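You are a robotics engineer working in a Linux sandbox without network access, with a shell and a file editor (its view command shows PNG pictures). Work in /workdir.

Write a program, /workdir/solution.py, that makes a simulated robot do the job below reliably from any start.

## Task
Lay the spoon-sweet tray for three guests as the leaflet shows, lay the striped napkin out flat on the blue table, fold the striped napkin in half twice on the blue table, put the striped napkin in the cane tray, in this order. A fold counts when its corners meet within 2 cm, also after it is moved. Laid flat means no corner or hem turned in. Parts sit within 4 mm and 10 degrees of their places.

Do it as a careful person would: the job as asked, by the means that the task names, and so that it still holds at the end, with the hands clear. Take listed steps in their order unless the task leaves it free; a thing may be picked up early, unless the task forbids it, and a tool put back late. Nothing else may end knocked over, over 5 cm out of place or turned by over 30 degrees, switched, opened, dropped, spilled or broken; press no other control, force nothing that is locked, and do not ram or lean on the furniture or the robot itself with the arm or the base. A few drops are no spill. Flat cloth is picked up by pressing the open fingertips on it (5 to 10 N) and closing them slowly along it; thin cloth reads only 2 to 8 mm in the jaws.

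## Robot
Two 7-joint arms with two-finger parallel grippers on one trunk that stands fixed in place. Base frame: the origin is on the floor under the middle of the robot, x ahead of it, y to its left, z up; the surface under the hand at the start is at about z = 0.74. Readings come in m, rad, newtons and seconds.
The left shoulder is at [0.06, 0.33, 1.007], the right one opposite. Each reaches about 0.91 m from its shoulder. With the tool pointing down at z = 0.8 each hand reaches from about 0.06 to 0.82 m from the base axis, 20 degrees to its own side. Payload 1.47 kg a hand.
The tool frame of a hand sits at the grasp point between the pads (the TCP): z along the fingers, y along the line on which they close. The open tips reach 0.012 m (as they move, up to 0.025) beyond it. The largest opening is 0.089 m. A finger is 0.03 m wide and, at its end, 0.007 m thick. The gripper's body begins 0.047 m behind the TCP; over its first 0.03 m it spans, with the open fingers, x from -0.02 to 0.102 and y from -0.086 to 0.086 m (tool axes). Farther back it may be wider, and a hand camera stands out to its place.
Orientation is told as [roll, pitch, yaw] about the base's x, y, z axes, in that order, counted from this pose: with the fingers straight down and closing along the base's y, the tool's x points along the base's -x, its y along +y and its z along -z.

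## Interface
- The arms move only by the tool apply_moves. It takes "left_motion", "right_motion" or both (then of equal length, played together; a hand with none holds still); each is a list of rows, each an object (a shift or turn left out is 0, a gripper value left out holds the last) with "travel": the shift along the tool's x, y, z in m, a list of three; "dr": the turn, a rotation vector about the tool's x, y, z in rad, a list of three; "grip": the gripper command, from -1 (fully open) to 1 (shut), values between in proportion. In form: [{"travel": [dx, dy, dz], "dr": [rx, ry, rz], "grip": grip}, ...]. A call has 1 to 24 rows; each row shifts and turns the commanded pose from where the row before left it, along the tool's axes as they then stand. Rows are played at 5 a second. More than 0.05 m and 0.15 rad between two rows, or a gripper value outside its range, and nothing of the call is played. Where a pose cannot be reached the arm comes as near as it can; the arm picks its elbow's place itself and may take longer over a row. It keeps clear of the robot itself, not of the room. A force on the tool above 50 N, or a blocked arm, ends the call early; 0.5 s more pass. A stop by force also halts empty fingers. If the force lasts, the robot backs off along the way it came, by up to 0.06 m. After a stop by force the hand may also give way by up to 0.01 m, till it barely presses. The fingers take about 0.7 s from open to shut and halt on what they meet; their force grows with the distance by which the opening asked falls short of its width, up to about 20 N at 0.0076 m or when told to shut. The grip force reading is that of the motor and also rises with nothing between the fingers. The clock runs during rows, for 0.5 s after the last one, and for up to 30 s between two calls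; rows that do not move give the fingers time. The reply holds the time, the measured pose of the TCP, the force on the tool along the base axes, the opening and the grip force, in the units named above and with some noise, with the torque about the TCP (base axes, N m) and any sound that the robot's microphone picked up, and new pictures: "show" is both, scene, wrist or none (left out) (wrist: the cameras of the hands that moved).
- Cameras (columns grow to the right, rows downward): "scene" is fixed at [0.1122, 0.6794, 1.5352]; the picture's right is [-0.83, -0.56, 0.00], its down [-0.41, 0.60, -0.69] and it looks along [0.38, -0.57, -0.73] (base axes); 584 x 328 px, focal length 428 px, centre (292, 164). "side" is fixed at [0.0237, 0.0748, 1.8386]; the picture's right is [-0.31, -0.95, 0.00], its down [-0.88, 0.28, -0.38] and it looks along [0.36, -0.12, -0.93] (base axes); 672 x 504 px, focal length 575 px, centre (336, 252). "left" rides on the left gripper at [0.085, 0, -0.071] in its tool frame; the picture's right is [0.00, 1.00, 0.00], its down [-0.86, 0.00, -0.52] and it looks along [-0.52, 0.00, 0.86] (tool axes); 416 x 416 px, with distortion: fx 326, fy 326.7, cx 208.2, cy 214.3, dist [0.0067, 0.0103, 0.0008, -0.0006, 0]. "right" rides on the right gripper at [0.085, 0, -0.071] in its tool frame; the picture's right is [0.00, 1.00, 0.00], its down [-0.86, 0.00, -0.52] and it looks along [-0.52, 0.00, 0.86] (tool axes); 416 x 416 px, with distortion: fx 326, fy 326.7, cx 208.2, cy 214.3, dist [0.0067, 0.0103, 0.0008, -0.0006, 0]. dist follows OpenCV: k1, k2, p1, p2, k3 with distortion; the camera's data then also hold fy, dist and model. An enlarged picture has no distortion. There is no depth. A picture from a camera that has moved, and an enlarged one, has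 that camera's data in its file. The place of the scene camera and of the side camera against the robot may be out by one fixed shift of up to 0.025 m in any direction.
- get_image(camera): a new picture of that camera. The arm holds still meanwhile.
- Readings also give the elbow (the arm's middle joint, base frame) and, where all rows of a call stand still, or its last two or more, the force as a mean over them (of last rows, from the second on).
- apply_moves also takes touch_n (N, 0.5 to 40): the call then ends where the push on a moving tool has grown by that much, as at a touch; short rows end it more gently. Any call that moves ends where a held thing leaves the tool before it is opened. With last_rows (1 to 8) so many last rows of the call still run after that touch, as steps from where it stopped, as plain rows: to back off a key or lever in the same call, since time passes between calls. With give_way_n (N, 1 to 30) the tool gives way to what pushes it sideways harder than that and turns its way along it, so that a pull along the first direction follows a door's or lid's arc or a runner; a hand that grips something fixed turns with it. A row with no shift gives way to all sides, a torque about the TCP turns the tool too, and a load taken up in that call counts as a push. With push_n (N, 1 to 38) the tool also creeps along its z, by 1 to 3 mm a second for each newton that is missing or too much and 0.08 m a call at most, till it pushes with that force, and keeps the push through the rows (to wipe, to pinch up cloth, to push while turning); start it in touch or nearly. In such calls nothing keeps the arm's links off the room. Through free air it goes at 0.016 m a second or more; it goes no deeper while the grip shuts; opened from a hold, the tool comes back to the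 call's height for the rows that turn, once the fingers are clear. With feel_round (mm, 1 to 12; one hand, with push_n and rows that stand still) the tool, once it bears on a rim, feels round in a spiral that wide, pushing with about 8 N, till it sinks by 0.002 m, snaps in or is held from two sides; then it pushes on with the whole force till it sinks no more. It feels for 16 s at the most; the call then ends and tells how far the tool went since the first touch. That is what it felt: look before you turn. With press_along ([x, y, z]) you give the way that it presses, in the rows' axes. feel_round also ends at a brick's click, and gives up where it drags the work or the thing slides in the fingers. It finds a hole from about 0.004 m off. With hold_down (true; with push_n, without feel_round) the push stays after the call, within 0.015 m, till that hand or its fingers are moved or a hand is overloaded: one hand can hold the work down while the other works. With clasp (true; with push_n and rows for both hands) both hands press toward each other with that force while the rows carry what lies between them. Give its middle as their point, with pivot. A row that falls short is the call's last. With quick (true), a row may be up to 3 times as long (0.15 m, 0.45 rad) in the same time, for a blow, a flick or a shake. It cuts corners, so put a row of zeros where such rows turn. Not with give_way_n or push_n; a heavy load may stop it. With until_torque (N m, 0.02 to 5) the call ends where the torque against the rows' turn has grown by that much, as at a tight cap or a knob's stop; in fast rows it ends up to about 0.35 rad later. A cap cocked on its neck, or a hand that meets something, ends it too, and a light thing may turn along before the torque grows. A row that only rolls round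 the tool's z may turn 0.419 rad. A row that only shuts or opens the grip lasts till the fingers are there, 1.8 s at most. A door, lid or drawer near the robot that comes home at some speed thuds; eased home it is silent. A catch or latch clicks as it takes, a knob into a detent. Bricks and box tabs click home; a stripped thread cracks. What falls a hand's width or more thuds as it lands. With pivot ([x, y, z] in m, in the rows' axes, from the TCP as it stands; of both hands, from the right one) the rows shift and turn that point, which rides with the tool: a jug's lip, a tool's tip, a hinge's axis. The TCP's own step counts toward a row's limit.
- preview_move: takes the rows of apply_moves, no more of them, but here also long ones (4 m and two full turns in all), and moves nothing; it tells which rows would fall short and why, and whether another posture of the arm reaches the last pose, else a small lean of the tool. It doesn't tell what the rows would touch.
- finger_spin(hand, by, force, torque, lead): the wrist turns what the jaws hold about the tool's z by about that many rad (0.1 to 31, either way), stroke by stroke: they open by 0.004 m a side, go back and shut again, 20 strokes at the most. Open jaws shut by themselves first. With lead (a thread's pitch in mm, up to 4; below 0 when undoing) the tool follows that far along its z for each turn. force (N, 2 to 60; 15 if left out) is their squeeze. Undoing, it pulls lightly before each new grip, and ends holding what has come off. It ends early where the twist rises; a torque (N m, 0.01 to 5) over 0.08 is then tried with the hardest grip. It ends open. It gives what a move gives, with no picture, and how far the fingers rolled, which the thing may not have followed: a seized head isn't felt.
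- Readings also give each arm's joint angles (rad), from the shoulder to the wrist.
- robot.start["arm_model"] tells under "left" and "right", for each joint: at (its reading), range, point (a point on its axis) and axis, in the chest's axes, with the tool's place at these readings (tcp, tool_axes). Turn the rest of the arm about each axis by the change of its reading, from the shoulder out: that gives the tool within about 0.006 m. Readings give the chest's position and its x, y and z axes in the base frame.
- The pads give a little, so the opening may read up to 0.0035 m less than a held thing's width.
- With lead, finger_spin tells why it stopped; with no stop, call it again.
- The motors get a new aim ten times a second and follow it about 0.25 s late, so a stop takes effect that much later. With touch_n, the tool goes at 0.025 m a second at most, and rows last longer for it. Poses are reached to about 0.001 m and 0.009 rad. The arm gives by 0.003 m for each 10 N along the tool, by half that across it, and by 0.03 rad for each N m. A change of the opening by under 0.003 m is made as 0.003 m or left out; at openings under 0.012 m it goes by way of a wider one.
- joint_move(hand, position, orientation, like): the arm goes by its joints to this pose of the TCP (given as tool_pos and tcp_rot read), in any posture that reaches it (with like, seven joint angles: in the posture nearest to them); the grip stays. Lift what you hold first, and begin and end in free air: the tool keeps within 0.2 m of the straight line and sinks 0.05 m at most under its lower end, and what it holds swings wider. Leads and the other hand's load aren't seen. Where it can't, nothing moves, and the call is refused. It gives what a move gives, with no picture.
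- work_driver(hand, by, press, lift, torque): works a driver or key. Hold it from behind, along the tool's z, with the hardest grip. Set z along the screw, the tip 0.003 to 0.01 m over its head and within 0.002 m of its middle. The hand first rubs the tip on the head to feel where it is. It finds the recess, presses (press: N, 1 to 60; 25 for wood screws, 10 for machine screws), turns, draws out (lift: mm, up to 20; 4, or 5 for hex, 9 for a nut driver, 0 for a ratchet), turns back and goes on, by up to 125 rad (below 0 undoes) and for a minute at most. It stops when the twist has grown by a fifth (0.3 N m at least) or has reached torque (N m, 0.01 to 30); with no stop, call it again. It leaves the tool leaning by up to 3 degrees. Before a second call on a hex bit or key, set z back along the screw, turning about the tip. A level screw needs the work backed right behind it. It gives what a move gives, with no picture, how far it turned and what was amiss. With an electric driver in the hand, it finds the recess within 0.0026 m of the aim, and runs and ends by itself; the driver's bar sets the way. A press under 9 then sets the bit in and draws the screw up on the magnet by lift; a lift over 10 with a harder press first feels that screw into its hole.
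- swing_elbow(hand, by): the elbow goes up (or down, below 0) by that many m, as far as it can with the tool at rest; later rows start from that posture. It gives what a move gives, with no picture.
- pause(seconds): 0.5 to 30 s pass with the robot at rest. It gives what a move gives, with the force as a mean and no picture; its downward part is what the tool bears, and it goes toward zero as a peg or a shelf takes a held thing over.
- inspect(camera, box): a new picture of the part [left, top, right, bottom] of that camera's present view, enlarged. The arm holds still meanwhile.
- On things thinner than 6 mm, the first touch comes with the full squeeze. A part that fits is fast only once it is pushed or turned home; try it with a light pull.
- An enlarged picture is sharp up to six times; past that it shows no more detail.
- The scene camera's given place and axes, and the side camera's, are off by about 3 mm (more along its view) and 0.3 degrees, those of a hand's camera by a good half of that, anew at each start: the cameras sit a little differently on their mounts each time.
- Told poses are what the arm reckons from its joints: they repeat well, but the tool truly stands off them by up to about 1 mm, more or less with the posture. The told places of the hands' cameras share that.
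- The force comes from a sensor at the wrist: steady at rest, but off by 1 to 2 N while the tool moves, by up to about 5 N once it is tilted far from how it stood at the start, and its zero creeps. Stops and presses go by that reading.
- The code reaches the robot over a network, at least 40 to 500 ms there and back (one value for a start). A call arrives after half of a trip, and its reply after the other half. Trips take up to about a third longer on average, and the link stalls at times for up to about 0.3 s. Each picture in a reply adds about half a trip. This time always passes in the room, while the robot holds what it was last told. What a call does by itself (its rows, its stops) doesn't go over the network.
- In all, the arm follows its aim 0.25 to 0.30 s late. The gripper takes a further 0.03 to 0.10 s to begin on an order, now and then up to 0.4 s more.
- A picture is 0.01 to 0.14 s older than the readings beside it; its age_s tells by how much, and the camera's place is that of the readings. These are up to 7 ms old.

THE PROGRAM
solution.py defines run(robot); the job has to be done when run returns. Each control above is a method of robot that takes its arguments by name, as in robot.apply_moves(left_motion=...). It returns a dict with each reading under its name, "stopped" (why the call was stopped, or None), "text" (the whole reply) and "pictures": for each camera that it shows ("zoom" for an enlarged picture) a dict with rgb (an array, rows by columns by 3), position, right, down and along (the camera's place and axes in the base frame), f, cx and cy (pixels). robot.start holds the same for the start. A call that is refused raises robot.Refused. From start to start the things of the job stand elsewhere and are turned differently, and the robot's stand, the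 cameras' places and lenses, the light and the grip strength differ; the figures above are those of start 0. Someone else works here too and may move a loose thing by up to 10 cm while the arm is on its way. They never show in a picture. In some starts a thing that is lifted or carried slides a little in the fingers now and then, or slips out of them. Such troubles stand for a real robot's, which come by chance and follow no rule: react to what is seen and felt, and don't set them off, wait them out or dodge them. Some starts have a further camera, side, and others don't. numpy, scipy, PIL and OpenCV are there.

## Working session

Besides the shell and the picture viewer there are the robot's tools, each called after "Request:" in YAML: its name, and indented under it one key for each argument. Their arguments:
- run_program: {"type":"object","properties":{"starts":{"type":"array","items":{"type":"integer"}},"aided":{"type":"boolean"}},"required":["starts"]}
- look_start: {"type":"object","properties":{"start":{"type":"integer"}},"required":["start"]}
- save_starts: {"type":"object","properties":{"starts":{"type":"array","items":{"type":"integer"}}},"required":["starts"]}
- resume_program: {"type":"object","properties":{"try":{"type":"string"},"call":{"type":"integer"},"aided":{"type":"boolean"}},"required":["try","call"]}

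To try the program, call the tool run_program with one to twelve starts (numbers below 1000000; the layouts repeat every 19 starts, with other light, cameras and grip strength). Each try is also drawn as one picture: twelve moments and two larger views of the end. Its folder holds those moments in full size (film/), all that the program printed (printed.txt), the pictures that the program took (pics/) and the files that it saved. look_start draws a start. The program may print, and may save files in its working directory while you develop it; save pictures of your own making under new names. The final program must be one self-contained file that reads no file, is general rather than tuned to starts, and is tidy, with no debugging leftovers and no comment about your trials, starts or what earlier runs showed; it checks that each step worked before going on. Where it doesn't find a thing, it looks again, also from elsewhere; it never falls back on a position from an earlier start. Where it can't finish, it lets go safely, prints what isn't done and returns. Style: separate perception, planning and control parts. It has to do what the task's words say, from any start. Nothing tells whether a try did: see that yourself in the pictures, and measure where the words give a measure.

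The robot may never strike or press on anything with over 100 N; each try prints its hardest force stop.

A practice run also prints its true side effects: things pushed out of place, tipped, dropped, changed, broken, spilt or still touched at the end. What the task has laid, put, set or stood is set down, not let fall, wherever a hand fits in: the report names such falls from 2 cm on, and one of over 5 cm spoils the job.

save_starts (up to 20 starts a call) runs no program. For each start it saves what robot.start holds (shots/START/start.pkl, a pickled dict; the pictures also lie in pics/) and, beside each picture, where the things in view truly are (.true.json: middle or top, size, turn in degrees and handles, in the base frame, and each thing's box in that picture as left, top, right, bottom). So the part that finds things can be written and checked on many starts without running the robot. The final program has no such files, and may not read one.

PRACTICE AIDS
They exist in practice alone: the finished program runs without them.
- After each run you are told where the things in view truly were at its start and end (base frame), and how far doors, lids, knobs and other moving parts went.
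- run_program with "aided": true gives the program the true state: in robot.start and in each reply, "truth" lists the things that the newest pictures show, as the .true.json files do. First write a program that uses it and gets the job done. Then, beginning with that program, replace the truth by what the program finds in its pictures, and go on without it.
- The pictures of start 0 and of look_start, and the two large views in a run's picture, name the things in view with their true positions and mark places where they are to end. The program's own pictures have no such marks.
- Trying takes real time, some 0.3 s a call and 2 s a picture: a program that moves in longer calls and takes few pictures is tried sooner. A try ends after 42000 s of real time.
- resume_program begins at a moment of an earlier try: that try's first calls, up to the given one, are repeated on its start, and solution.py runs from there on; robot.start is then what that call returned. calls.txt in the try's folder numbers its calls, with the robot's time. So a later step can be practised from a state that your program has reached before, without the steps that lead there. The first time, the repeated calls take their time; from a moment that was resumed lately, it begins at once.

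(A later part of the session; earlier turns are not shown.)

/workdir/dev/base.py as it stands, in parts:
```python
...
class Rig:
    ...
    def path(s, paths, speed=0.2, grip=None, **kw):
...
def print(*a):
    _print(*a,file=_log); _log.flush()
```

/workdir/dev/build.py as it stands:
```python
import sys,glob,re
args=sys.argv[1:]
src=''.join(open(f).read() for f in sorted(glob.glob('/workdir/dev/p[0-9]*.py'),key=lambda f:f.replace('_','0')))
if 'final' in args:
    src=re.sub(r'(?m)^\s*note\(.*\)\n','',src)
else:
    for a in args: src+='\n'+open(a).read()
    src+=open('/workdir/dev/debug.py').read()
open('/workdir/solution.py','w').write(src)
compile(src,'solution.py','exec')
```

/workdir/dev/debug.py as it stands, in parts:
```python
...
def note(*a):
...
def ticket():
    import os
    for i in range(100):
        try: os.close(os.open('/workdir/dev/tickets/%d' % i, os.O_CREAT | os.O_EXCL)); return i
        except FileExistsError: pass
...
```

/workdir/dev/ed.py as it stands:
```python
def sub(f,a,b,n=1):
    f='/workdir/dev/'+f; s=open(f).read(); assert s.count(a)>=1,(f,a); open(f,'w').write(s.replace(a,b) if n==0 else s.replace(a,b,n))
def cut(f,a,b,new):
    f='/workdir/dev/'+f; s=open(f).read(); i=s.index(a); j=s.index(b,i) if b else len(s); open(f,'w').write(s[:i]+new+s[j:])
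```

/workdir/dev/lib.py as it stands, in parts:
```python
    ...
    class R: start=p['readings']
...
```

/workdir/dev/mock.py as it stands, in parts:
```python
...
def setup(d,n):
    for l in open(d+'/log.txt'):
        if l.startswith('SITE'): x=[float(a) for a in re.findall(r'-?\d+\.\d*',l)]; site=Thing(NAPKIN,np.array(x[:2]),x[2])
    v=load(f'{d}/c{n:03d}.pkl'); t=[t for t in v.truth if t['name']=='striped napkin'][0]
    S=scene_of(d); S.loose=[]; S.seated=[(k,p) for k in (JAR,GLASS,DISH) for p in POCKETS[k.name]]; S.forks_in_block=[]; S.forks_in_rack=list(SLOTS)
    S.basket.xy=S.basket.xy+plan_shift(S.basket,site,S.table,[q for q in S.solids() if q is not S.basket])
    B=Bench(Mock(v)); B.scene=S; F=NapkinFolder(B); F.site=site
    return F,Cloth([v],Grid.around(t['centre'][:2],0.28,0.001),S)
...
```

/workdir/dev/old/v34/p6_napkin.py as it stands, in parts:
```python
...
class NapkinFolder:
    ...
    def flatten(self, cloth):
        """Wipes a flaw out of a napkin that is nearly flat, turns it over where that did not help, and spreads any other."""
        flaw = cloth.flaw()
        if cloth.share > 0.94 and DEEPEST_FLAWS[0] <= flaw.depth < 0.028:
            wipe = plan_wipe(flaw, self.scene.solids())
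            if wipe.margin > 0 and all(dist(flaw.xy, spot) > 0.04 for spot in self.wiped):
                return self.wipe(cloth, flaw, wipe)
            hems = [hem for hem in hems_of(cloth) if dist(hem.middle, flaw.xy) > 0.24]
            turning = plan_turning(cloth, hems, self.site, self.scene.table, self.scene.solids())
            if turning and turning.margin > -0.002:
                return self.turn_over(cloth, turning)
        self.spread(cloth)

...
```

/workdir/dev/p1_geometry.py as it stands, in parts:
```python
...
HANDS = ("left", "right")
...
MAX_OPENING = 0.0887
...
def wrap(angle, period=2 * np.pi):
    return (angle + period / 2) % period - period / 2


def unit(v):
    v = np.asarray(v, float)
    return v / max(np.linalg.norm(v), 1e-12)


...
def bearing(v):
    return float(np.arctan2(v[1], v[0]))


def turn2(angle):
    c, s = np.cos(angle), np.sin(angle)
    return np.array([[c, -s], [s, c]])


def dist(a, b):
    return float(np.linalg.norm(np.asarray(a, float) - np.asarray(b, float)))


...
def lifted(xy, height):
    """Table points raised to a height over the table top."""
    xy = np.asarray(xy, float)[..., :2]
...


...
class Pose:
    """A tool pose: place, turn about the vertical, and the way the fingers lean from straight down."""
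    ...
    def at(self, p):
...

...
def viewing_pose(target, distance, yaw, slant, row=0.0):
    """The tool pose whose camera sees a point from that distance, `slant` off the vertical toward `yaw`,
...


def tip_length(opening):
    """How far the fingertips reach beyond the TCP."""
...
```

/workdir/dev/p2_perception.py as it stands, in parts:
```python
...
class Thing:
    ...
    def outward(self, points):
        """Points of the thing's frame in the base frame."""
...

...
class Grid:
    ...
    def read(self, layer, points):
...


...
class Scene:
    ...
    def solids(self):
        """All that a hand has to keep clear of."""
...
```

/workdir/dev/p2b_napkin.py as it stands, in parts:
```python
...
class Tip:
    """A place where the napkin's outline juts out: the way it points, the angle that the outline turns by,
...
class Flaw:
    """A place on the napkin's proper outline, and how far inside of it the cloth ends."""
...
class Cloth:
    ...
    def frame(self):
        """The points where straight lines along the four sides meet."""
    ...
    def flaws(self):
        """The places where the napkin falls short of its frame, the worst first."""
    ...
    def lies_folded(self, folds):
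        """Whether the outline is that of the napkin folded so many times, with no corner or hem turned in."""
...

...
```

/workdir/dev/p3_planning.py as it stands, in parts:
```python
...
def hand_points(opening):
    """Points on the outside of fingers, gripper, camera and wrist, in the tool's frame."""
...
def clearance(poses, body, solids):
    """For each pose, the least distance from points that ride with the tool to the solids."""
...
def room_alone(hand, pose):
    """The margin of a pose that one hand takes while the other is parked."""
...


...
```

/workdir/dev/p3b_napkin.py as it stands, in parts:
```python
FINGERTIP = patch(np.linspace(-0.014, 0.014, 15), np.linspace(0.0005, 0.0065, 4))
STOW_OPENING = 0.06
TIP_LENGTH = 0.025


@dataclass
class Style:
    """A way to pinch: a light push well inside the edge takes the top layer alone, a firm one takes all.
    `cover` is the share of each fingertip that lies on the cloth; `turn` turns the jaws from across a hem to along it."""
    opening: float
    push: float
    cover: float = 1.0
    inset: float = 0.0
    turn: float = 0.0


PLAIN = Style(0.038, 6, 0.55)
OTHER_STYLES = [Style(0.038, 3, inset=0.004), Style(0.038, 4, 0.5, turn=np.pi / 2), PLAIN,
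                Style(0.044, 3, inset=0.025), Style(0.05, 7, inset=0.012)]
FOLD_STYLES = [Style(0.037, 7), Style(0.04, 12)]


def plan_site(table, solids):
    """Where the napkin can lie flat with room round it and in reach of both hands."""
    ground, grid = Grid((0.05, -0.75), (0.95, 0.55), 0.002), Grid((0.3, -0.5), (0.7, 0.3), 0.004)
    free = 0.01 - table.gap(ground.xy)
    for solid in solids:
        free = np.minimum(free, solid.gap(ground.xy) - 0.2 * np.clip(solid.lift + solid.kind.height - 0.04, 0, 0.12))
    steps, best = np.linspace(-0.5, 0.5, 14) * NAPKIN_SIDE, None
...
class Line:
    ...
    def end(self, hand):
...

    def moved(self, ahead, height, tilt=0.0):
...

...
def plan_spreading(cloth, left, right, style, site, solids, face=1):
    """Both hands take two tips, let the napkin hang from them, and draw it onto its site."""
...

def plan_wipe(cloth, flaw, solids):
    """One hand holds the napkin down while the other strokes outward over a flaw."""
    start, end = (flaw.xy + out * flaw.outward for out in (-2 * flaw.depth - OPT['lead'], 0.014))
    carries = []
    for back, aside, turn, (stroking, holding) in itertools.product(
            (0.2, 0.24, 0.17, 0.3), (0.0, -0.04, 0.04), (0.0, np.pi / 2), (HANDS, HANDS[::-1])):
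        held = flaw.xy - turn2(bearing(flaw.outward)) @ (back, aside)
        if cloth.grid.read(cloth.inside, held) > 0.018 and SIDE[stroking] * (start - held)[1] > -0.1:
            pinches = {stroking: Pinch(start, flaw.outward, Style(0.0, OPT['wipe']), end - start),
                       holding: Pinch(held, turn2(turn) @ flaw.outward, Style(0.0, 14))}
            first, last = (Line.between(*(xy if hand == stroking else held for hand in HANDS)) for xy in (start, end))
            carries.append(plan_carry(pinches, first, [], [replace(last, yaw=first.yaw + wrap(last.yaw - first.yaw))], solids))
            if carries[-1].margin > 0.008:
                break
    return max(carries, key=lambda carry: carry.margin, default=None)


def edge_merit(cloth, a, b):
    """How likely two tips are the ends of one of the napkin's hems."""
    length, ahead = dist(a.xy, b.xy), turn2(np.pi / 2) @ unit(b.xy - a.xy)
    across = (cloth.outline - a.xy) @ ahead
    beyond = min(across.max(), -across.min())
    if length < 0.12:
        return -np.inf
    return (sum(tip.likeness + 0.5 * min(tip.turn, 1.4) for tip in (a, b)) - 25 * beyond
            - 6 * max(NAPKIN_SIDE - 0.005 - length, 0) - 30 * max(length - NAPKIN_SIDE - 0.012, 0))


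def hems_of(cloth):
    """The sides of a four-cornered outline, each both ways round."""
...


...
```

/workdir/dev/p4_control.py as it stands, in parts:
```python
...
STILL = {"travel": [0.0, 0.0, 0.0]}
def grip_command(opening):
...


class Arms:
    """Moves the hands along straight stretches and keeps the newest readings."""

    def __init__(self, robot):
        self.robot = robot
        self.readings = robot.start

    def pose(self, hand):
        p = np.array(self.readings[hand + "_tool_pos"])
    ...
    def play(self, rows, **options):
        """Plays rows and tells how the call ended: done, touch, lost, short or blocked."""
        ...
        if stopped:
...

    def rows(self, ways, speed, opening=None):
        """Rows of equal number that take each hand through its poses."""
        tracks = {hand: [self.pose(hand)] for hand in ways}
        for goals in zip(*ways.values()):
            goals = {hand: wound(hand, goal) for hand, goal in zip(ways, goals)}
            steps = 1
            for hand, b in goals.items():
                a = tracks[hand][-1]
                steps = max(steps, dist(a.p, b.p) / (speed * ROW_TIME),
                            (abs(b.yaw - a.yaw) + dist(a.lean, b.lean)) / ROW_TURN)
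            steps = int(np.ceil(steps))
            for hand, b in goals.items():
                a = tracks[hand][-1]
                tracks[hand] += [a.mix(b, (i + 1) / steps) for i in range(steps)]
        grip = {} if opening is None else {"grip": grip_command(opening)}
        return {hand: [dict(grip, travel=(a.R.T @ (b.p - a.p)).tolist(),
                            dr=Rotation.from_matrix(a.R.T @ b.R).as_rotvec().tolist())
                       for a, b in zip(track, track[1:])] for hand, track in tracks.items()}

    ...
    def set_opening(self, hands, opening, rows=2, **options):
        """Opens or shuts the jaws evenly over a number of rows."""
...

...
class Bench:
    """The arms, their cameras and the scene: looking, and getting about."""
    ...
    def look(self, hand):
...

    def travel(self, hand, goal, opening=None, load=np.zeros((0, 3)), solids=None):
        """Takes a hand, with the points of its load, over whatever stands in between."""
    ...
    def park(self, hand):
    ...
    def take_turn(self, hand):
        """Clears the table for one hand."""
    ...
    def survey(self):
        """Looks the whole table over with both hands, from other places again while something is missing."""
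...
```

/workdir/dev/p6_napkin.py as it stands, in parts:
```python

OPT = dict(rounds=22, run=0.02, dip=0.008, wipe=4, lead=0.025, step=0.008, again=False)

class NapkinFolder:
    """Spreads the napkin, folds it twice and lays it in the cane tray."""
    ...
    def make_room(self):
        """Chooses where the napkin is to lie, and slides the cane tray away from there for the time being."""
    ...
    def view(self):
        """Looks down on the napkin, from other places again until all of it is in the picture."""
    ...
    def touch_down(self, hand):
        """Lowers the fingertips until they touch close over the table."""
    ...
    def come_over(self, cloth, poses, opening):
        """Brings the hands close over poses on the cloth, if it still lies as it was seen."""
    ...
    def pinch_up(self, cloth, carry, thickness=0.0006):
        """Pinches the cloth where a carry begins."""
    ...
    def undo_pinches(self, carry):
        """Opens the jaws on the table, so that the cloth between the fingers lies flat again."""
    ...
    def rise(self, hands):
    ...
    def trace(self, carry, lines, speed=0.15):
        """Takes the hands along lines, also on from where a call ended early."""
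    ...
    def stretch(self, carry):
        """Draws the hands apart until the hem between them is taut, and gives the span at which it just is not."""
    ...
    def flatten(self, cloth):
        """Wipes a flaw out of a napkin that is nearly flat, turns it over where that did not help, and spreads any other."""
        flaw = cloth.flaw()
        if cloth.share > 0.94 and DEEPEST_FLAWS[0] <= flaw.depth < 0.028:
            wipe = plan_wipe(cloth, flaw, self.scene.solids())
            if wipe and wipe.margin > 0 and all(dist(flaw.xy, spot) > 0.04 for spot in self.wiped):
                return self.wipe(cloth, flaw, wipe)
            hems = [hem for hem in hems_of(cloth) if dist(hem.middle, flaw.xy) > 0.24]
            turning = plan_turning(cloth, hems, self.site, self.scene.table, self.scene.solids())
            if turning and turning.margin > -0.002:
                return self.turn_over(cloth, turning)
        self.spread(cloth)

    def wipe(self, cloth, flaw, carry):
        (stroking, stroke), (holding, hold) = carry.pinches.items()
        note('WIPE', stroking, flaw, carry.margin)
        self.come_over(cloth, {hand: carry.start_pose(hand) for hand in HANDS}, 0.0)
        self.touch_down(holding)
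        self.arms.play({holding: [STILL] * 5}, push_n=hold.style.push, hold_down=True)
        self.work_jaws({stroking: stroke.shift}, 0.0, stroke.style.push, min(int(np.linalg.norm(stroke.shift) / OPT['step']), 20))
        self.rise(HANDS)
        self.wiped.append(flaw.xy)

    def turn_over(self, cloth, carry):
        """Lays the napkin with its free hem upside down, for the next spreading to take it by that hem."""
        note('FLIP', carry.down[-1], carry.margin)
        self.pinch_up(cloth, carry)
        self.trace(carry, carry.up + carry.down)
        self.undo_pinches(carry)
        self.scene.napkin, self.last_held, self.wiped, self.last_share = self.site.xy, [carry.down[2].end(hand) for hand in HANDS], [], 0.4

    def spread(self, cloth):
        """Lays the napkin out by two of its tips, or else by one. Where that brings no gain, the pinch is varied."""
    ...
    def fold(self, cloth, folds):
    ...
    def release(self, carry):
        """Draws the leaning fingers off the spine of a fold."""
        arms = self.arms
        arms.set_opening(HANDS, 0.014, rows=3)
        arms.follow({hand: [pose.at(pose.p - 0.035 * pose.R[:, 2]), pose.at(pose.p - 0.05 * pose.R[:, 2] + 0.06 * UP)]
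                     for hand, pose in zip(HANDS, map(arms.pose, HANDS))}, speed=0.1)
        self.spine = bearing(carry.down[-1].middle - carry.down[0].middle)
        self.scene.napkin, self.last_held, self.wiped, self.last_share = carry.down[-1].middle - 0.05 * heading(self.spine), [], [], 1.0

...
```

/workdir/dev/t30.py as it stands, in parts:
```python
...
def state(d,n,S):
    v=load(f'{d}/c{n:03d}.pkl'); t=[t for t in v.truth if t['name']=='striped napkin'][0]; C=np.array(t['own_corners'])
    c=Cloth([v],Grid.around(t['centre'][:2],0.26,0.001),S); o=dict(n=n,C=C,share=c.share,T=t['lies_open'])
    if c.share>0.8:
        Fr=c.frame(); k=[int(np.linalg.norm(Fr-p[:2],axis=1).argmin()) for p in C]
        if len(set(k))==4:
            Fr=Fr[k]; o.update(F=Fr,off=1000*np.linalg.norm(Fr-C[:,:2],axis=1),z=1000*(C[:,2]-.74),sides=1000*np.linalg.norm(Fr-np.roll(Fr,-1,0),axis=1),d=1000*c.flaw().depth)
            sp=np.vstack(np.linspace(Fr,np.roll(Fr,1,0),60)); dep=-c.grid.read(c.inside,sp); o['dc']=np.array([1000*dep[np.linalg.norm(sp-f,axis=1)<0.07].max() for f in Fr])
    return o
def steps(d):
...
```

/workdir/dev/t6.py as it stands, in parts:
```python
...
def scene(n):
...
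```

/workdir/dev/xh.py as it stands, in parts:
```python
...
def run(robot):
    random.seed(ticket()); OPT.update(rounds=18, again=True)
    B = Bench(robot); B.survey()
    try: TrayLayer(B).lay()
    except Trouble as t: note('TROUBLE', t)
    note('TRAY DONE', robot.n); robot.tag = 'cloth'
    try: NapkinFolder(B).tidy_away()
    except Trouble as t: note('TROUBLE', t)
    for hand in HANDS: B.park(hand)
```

```bash
cd /workdir; export OMP_NUM_THREADS=1; python3 - <<'E'
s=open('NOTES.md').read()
s=s.replace("hands collided (61-68 N) when parking left past the right hand -> travel must know other arm","61-68 N stops = cloth stuck on both SHUT hands (never press with shut jaws). Free corner flaws never heal; clean held corners stay clean; raised corners (z>=9) spoil fold 1 and are not seen in one top view. t30 (steps.pk), t31 stats, t32 tiles, t33 fold-1 table")
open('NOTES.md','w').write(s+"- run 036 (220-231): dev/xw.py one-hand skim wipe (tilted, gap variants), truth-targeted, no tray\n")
import sys; sys.path.insert(0,'dev')
from ed import *
cut('p3b_napkin.py','def plan_wipe(','def edge_merit(','''@dataclass
class Wipe:
    """The poses in which, as the jaws open, one finger keeps pressing on its spot and the other skims outward."""
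    hand: str
    poses: list
    margin: float


def plan_wipe(flaw, solids):
    anchor, wipes = lifted(flaw.xy - 0.073 * flaw.outward, 0.001), []
    for hand, side in itertools.product(HANDS[::-1], (1, -1)):
        poses = []
        for opening in WIPE_OPENINGS:
            lean = flaw.outward * np.arcsin(OPT['gap'] / (opening + 0.007))
            pose = Pose([0, 0, 0], bearing(side * flaw.outward) - np.pi / 2, lean)
            poses.append(pose.at(anchor - pose.R @ (0.0, -side * (opening / 2 + 0.007), tip_length(opening))))
        margin = min(*(room_alone(hand, pose.moved(up=up)) for pose in poses[::len(poses) - 1] for up in (0.0, 0.05)),
                     *(clearance([pose], hand_points(opening), solids)[0] for pose, opening in zip(poses, WIPE_OPENINGS)))
        wipes.append(Wipe(hand, poses, margin))
    return max(wipes, key=lambda wipe: min(wipe.margin, 0.01))


''')
sub('p3b_napkin.py',"STOW_OPENING = 0.06\n","STOW_OPENING = 0.06\nWIPE_OPENINGS = np.linspace(0.01, 0.066, 12)\n")
cut('p6_napkin.py','    def wipe(','    def turn_over(','''    def wipe(self, cloth, flaw, wipe):
        arms, hand = self.arms, wipe.hand
        note('WIPE', hand, flaw, wipe.margin)
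        self.bench.take_turn(hand)
        self.come_over(cloth, {hand: wipe.poses[0]}, WIPE_OPENINGS[0])
        self.touch_down(hand)
        rows = [dict(row_between(a, b), grip=grip_command(opening))
                for a, b, opening in zip(wipe.poses, wipe.poses[1:], WIPE_OPENINGS[1:])]
        arms.play({hand: [STILL] * 4 + rows}, push_n=OPT['wipe'])
        note('TORQUE', np.dot(arms.readings[hand + '_ft_torque'], np.append(turn2(np.pi / 2) @ flaw.outward, 0)), arms.pose(hand).lean @ flaw.outward, wipe.poses[-1].lean @ flaw.outward)
        self.rise([hand])
        note('TORQUE0', np.dot(arms.readings[hand + '_ft_torque'], np.append(turn2(np.pi / 2) @ flaw.outward, 0)))
        self.wiped.append(flaw.xy)

''')
sub('p6_napkin.py',"wipe=4, lead=0.025, step=0.008, again","wipe=8, gap=0.0016, again")
sub('p6_napkin.py',"plan_wipe(cloth, flaw, self","plan_wipe(flaw, self")
sub('p6_napkin.py',"if wipe and wipe.margin > 0 and","if wipe.margin > 0 and")
sub('p4_control.py','''        return {hand: [dict(grip, travel=(a.R.T @ (b.p - a.p)).tolist(),
                            dr=Rotation.from_matrix(a.R.T @ b.R).as_rotvec().tolist())
                       for a, b in zip(track, track[1:])] for hand, track in tracks.items()}''','''        return {hand: [dict(row_between(a, b), **grip) for a, b in zip(track, track[1:])] for hand, track in tracks.items()}''')
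sub('p4_control.py','''class Arms:''','''def row_between(a, b):
    return {"travel": (a.R.T @ (b.p - a.p)).tolist(), "dr": Rotation.from_matrix(a.R.T @ b.R).as_rotvec().tolist()}


class Arms:''')
# release: open wide once the fingers are off the spine
sub('p6_napkin.py','''        arms.set_opening(HANDS, 0.014, rows=3)
''','''        arms.set_opening(HANDS, 0.012 + max(map(arms.opening, HANDS)), rows=3)
''')
sub('p6_napkin.py','''                     for hand, pose in zip(HANDS, map(arms.pose, HANDS))}, speed=0.1)
''','''                     for hand, pose in zip(HANDS, map(arms.pose, HANDS))}, speed=0.1)
        arms.set_opening(HANDS, 0.04)
''')
E
cat > dev/xw.py <<'E'

import random
def _lay(self, cloth, face, hems):
    best = None
    for hem in hems:
        if abs(wrap(hem.yaw - self.site.yaw)) < 2.1:
            tip = lambda h: Tip(hem.end(h), None, 0, 0)
            c = plan_spreading(cloth, tip('left'), tip('right'), PLAIN, self.site, self.scene.solids(), face)
            if best is None or min(c.margin, 0.005) > min(best.margin, 0.005): best = c
    carry = best
    if carry is None or carry.margin < -0.002: return self.spread(cloth)
    note('FLIP' if face < 0 else 'RELAY', carry.down[-1], carry.margin)
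    self.pinch_up(cloth, carry)
    self.trace(carry, carry.up, 0.18)
    span = self.stretch(carry)
    self.trace(carry, [replace(line, span=span) for line in carry.down])
    for p in carry.pinches.values(): p.shift = face * p.shift
    self.undo_pinches(carry)
    self.scene.napkin = self.site.xy; self.wiped = []; self.last_share = 0.5
    self.last_held = [carry.down[-1].end(hand) for hand in HANDS]
def _closeups(self, cloth):
    for k, xy in enumerate(cloth.frame()):
        poses = [viewing_pose(lifted(xy, 0), 0.26, bearing(cloth.centre - xy) + t, 0.6, 0.0) for t in (0, 0.3, -0.3, 0.6, -0.6)]
        pose = max(poses, key=lambda p: min(room_alone('right', p), clearance([p], hand_points(MAX_OPENING), self.scene.solids())[0] - 0.01, 0.01))
        if room_alone('right', pose) > 0:
            self.bench.travel('right', pose, MAX_OPENING); self.bench.look('right'); note('CLOSE', self.arms.robot.n, *xy)
def run(robot):
    random.seed(ticket())
    B = Bench(robot); B.survey(); note('TRAY DONE', robot.n); robot.tag = 'cloth'
    F = NapkinFolder(B); folds = 0; tries = {}
    try:
        F.make_room()
        while _time.time() - _T0 < 55 * 60:
            cloth = F.view()
            C = np.array([t for t in robot.truth if t['name'] == 'striped napkin'][0]['own_corners'])
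            try:
                if folds == 1 and cloth.lies_folded(1) and random.random() < 0.6:
                    F.fold(cloth, 1); folds = 2; continue
                folds = 0
                Fr = cloth.frame() if cloth.share > 0.9 else np.zeros((4, 2)); sides = np.linalg.norm(Fr - np.roll(Fr, 1, 0), axis=1)
                if sides.min() > 0.26 and sides.max() < 0.295 and cloth.flaw().depth < 0.032:
                    if not F.wiped: tries = {}; _closeups(F, cloth)
                    todo = []
                    for i, p in enumerate(C):
                        f = Fr[np.linalg.norm(Fr - p[:2], axis=1).argmin()]
                        if dist(f, p[:2]) > 0.008 or p[2] > 0.7455 or any(w.depth > 0.0075 and dist(w.xy, f) < 0.04 for w in cloth.flaws()):
                            todo.append((i, Flaw(f, unit(f - Fr.mean(0)), dist(f, p[:2]))))
                    todo += [(4, w) for w in cloth.flaws() if w.depth > 0.008 and np.linalg.norm(Fr - w.xy, axis=1).min() >= 0.04]
                    for i, flaw in todo:
                        if tries.get(i, 0) < 3:
                            OPT.update(gap=random.choice((0.001, 0.0017, 0.0026)), wipe=random.choice((5, 10)))
                            w = plan_wipe(flaw, B.scene.solids())
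                            if w.margin > 0:
                                tries[i] = tries.get(i, 0) + 1
                                note('OPT', 'wipe=%d/%g' % (OPT['wipe'], 1000 * OPT['gap']), 'corner=%d' % i); F.wipe(cloth, flaw, w); break
                            note('NOWIPE', flaw, w.margin)
                    else:
                        if cloth.flaw().depth < 0.0085: F.fold(cloth, 0); folds = 1
                        else: _lay(F, cloth, -1, sorted(hems_of(cloth), key=lambda h: dist(h.middle, cloth.flaw().xy) * random.choice((1, -1))))
                else:
                    F.spread(cloth)
            except Setback as s: note('SETBACK', s)
    except Trouble as t: note('TROUBLE', t)
    for hand in HANDS: B.park(hand)
E
cat > /tmp/m.py <<'E'
import sys,time; sys.path.insert(0,'/workdir/dev')
from mock import *
exec(open('/workdir/dev/xw.py').read().split('def run')[0])
for d,n in (('034_start196',400),('034_start198',486),('034_start199',979),('034_start207',515)):
    F,c=setup('/workdir/runs/'+d,n); Fr=c.frame()
    for f in Fr:
        fl=Flaw(f,unit(f-Fr.mean(0)),0.01); w=plan_wipe(fl,F.scene.solids()); print(d,fl.xy,w.hand,round(w.margin,4))
    for p,o in list(zip(w.poses,WIPE_OPENINGS))[::5]:
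        P=[p.p+p.R@(0,y,tip_length(o)) for y in (-o/2-0.007,-o/2,o/2,o/2+0.007)]; print([(round(1000*(q[:2]-fl.xy)@fl.outward),round(1000*(q[2]-.74),1)) for q in P])
    F.arms.robot.r.setdefault('right_ft_torque',[0,0,0]); F.wipe(None,fl,w); _closeups(F,c)
F.doubted=c; _lay(F,c,-1,hems_of(c))
E
python3 /tmp/m.py 2>&1 | sed 's/np.float64//g' | cut -c1-200 | tail -34
```

```text
CLOSE 6 0.35350552 0.034127157
CLOSE 8 0.37302038 -0.23985341
CLOSE 9 0.6303633 -0.24017136
034_start199 [ 0.472  -0.0845] right 0.0136
034_start199 [ 0.2589 -0.2174] right 0.0157
034_start199 [ 0.3784 -0.4505] right 0.0182
034_start199 [ 0.6041 -0.3313] right 0.0236
[(-73, (1.0)), (-66, (1.7)), (-56, (2.6)), (-49, (3.3))]
[(-73, (1.0)), (-66, (1.3)), (-31, (2.6)), (-24, (2.9))]
[(-73, (1.0)), (-66, (1.2)), (-5, (2.6)), (2, (2.8))]
WIPE right Flaw(xy=array([ 0.6041, -0.3313], dtype=float32), outward=array([ 0.9457, -0.3251]), depth=0.01) 0.023609243785015294
TORQUE -0.047284760233423304 0.021919563449116726 0.02191956344911606
TORQUE0 -0.047284760233423304
CLOSE 7 0.4720352 -0.08447036
CLOSE 8 0.25894782 -0.2174334
CLOSE 10 0.3783616 -0.4505055
CLOSE 11 0.60411924 -0.33134973
034_start207 [ 0.4989 -0.069 ] right 0.018
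034_start207 [ 0.2713 -0.2228] right 0.0171
034_start207 [ 0.4112 -0.4559] right -0.003
034_start207 [ 0.6155 -0.3058] right 0.025
[(-73, (1.0)), (-66, (1.7)), (-56, (2.6)), (-49, (3.3))]
[(-73, (1.0)), (-66, (1.3)), (-31, (2.6)), (-24, (2.9))]
[(-73, (1.0)), (-66, (1.2)), (-5, (2.6)), (2, (2.8))]
WIPE right Flaw(xy=array([ 0.6155, -0.3058], dtype=float32), outward=array([ 0.969 , -0.2472]), depth=0.01) 0.02504241032109396
TORQUE -0.03173792927597108 0.021919563449116282 0.021919563449116063
TORQUE0 -0.03173792927597108
CLOSE 7 0.49886793 -0.06902018
CLOSE 8 0.27125788 -0.22278003
CLOSE 10 0.41118565 -0.45589265
CLOSE 11 0.61550367 -0.30579162
FLIP Line(middle=array([ 0.3633, -0.2921]), yaw=0.5, span=0.276, height=0.004, tilt=0.0) 0.024365993526535696
PINCH l2.0 r2.0 0.024365993526535696 Style(opening=0.038, push=6, cover=0.55, inset=0.0, turn=0.0)
SPAN 0.24465894629054544 0.27599999999999997 0.09994853348674215
```

```bash
cd /workdir; rm -f dev/tickets/*; python3 dev/build.py dev/xw.py
```

```text
(no output)
```

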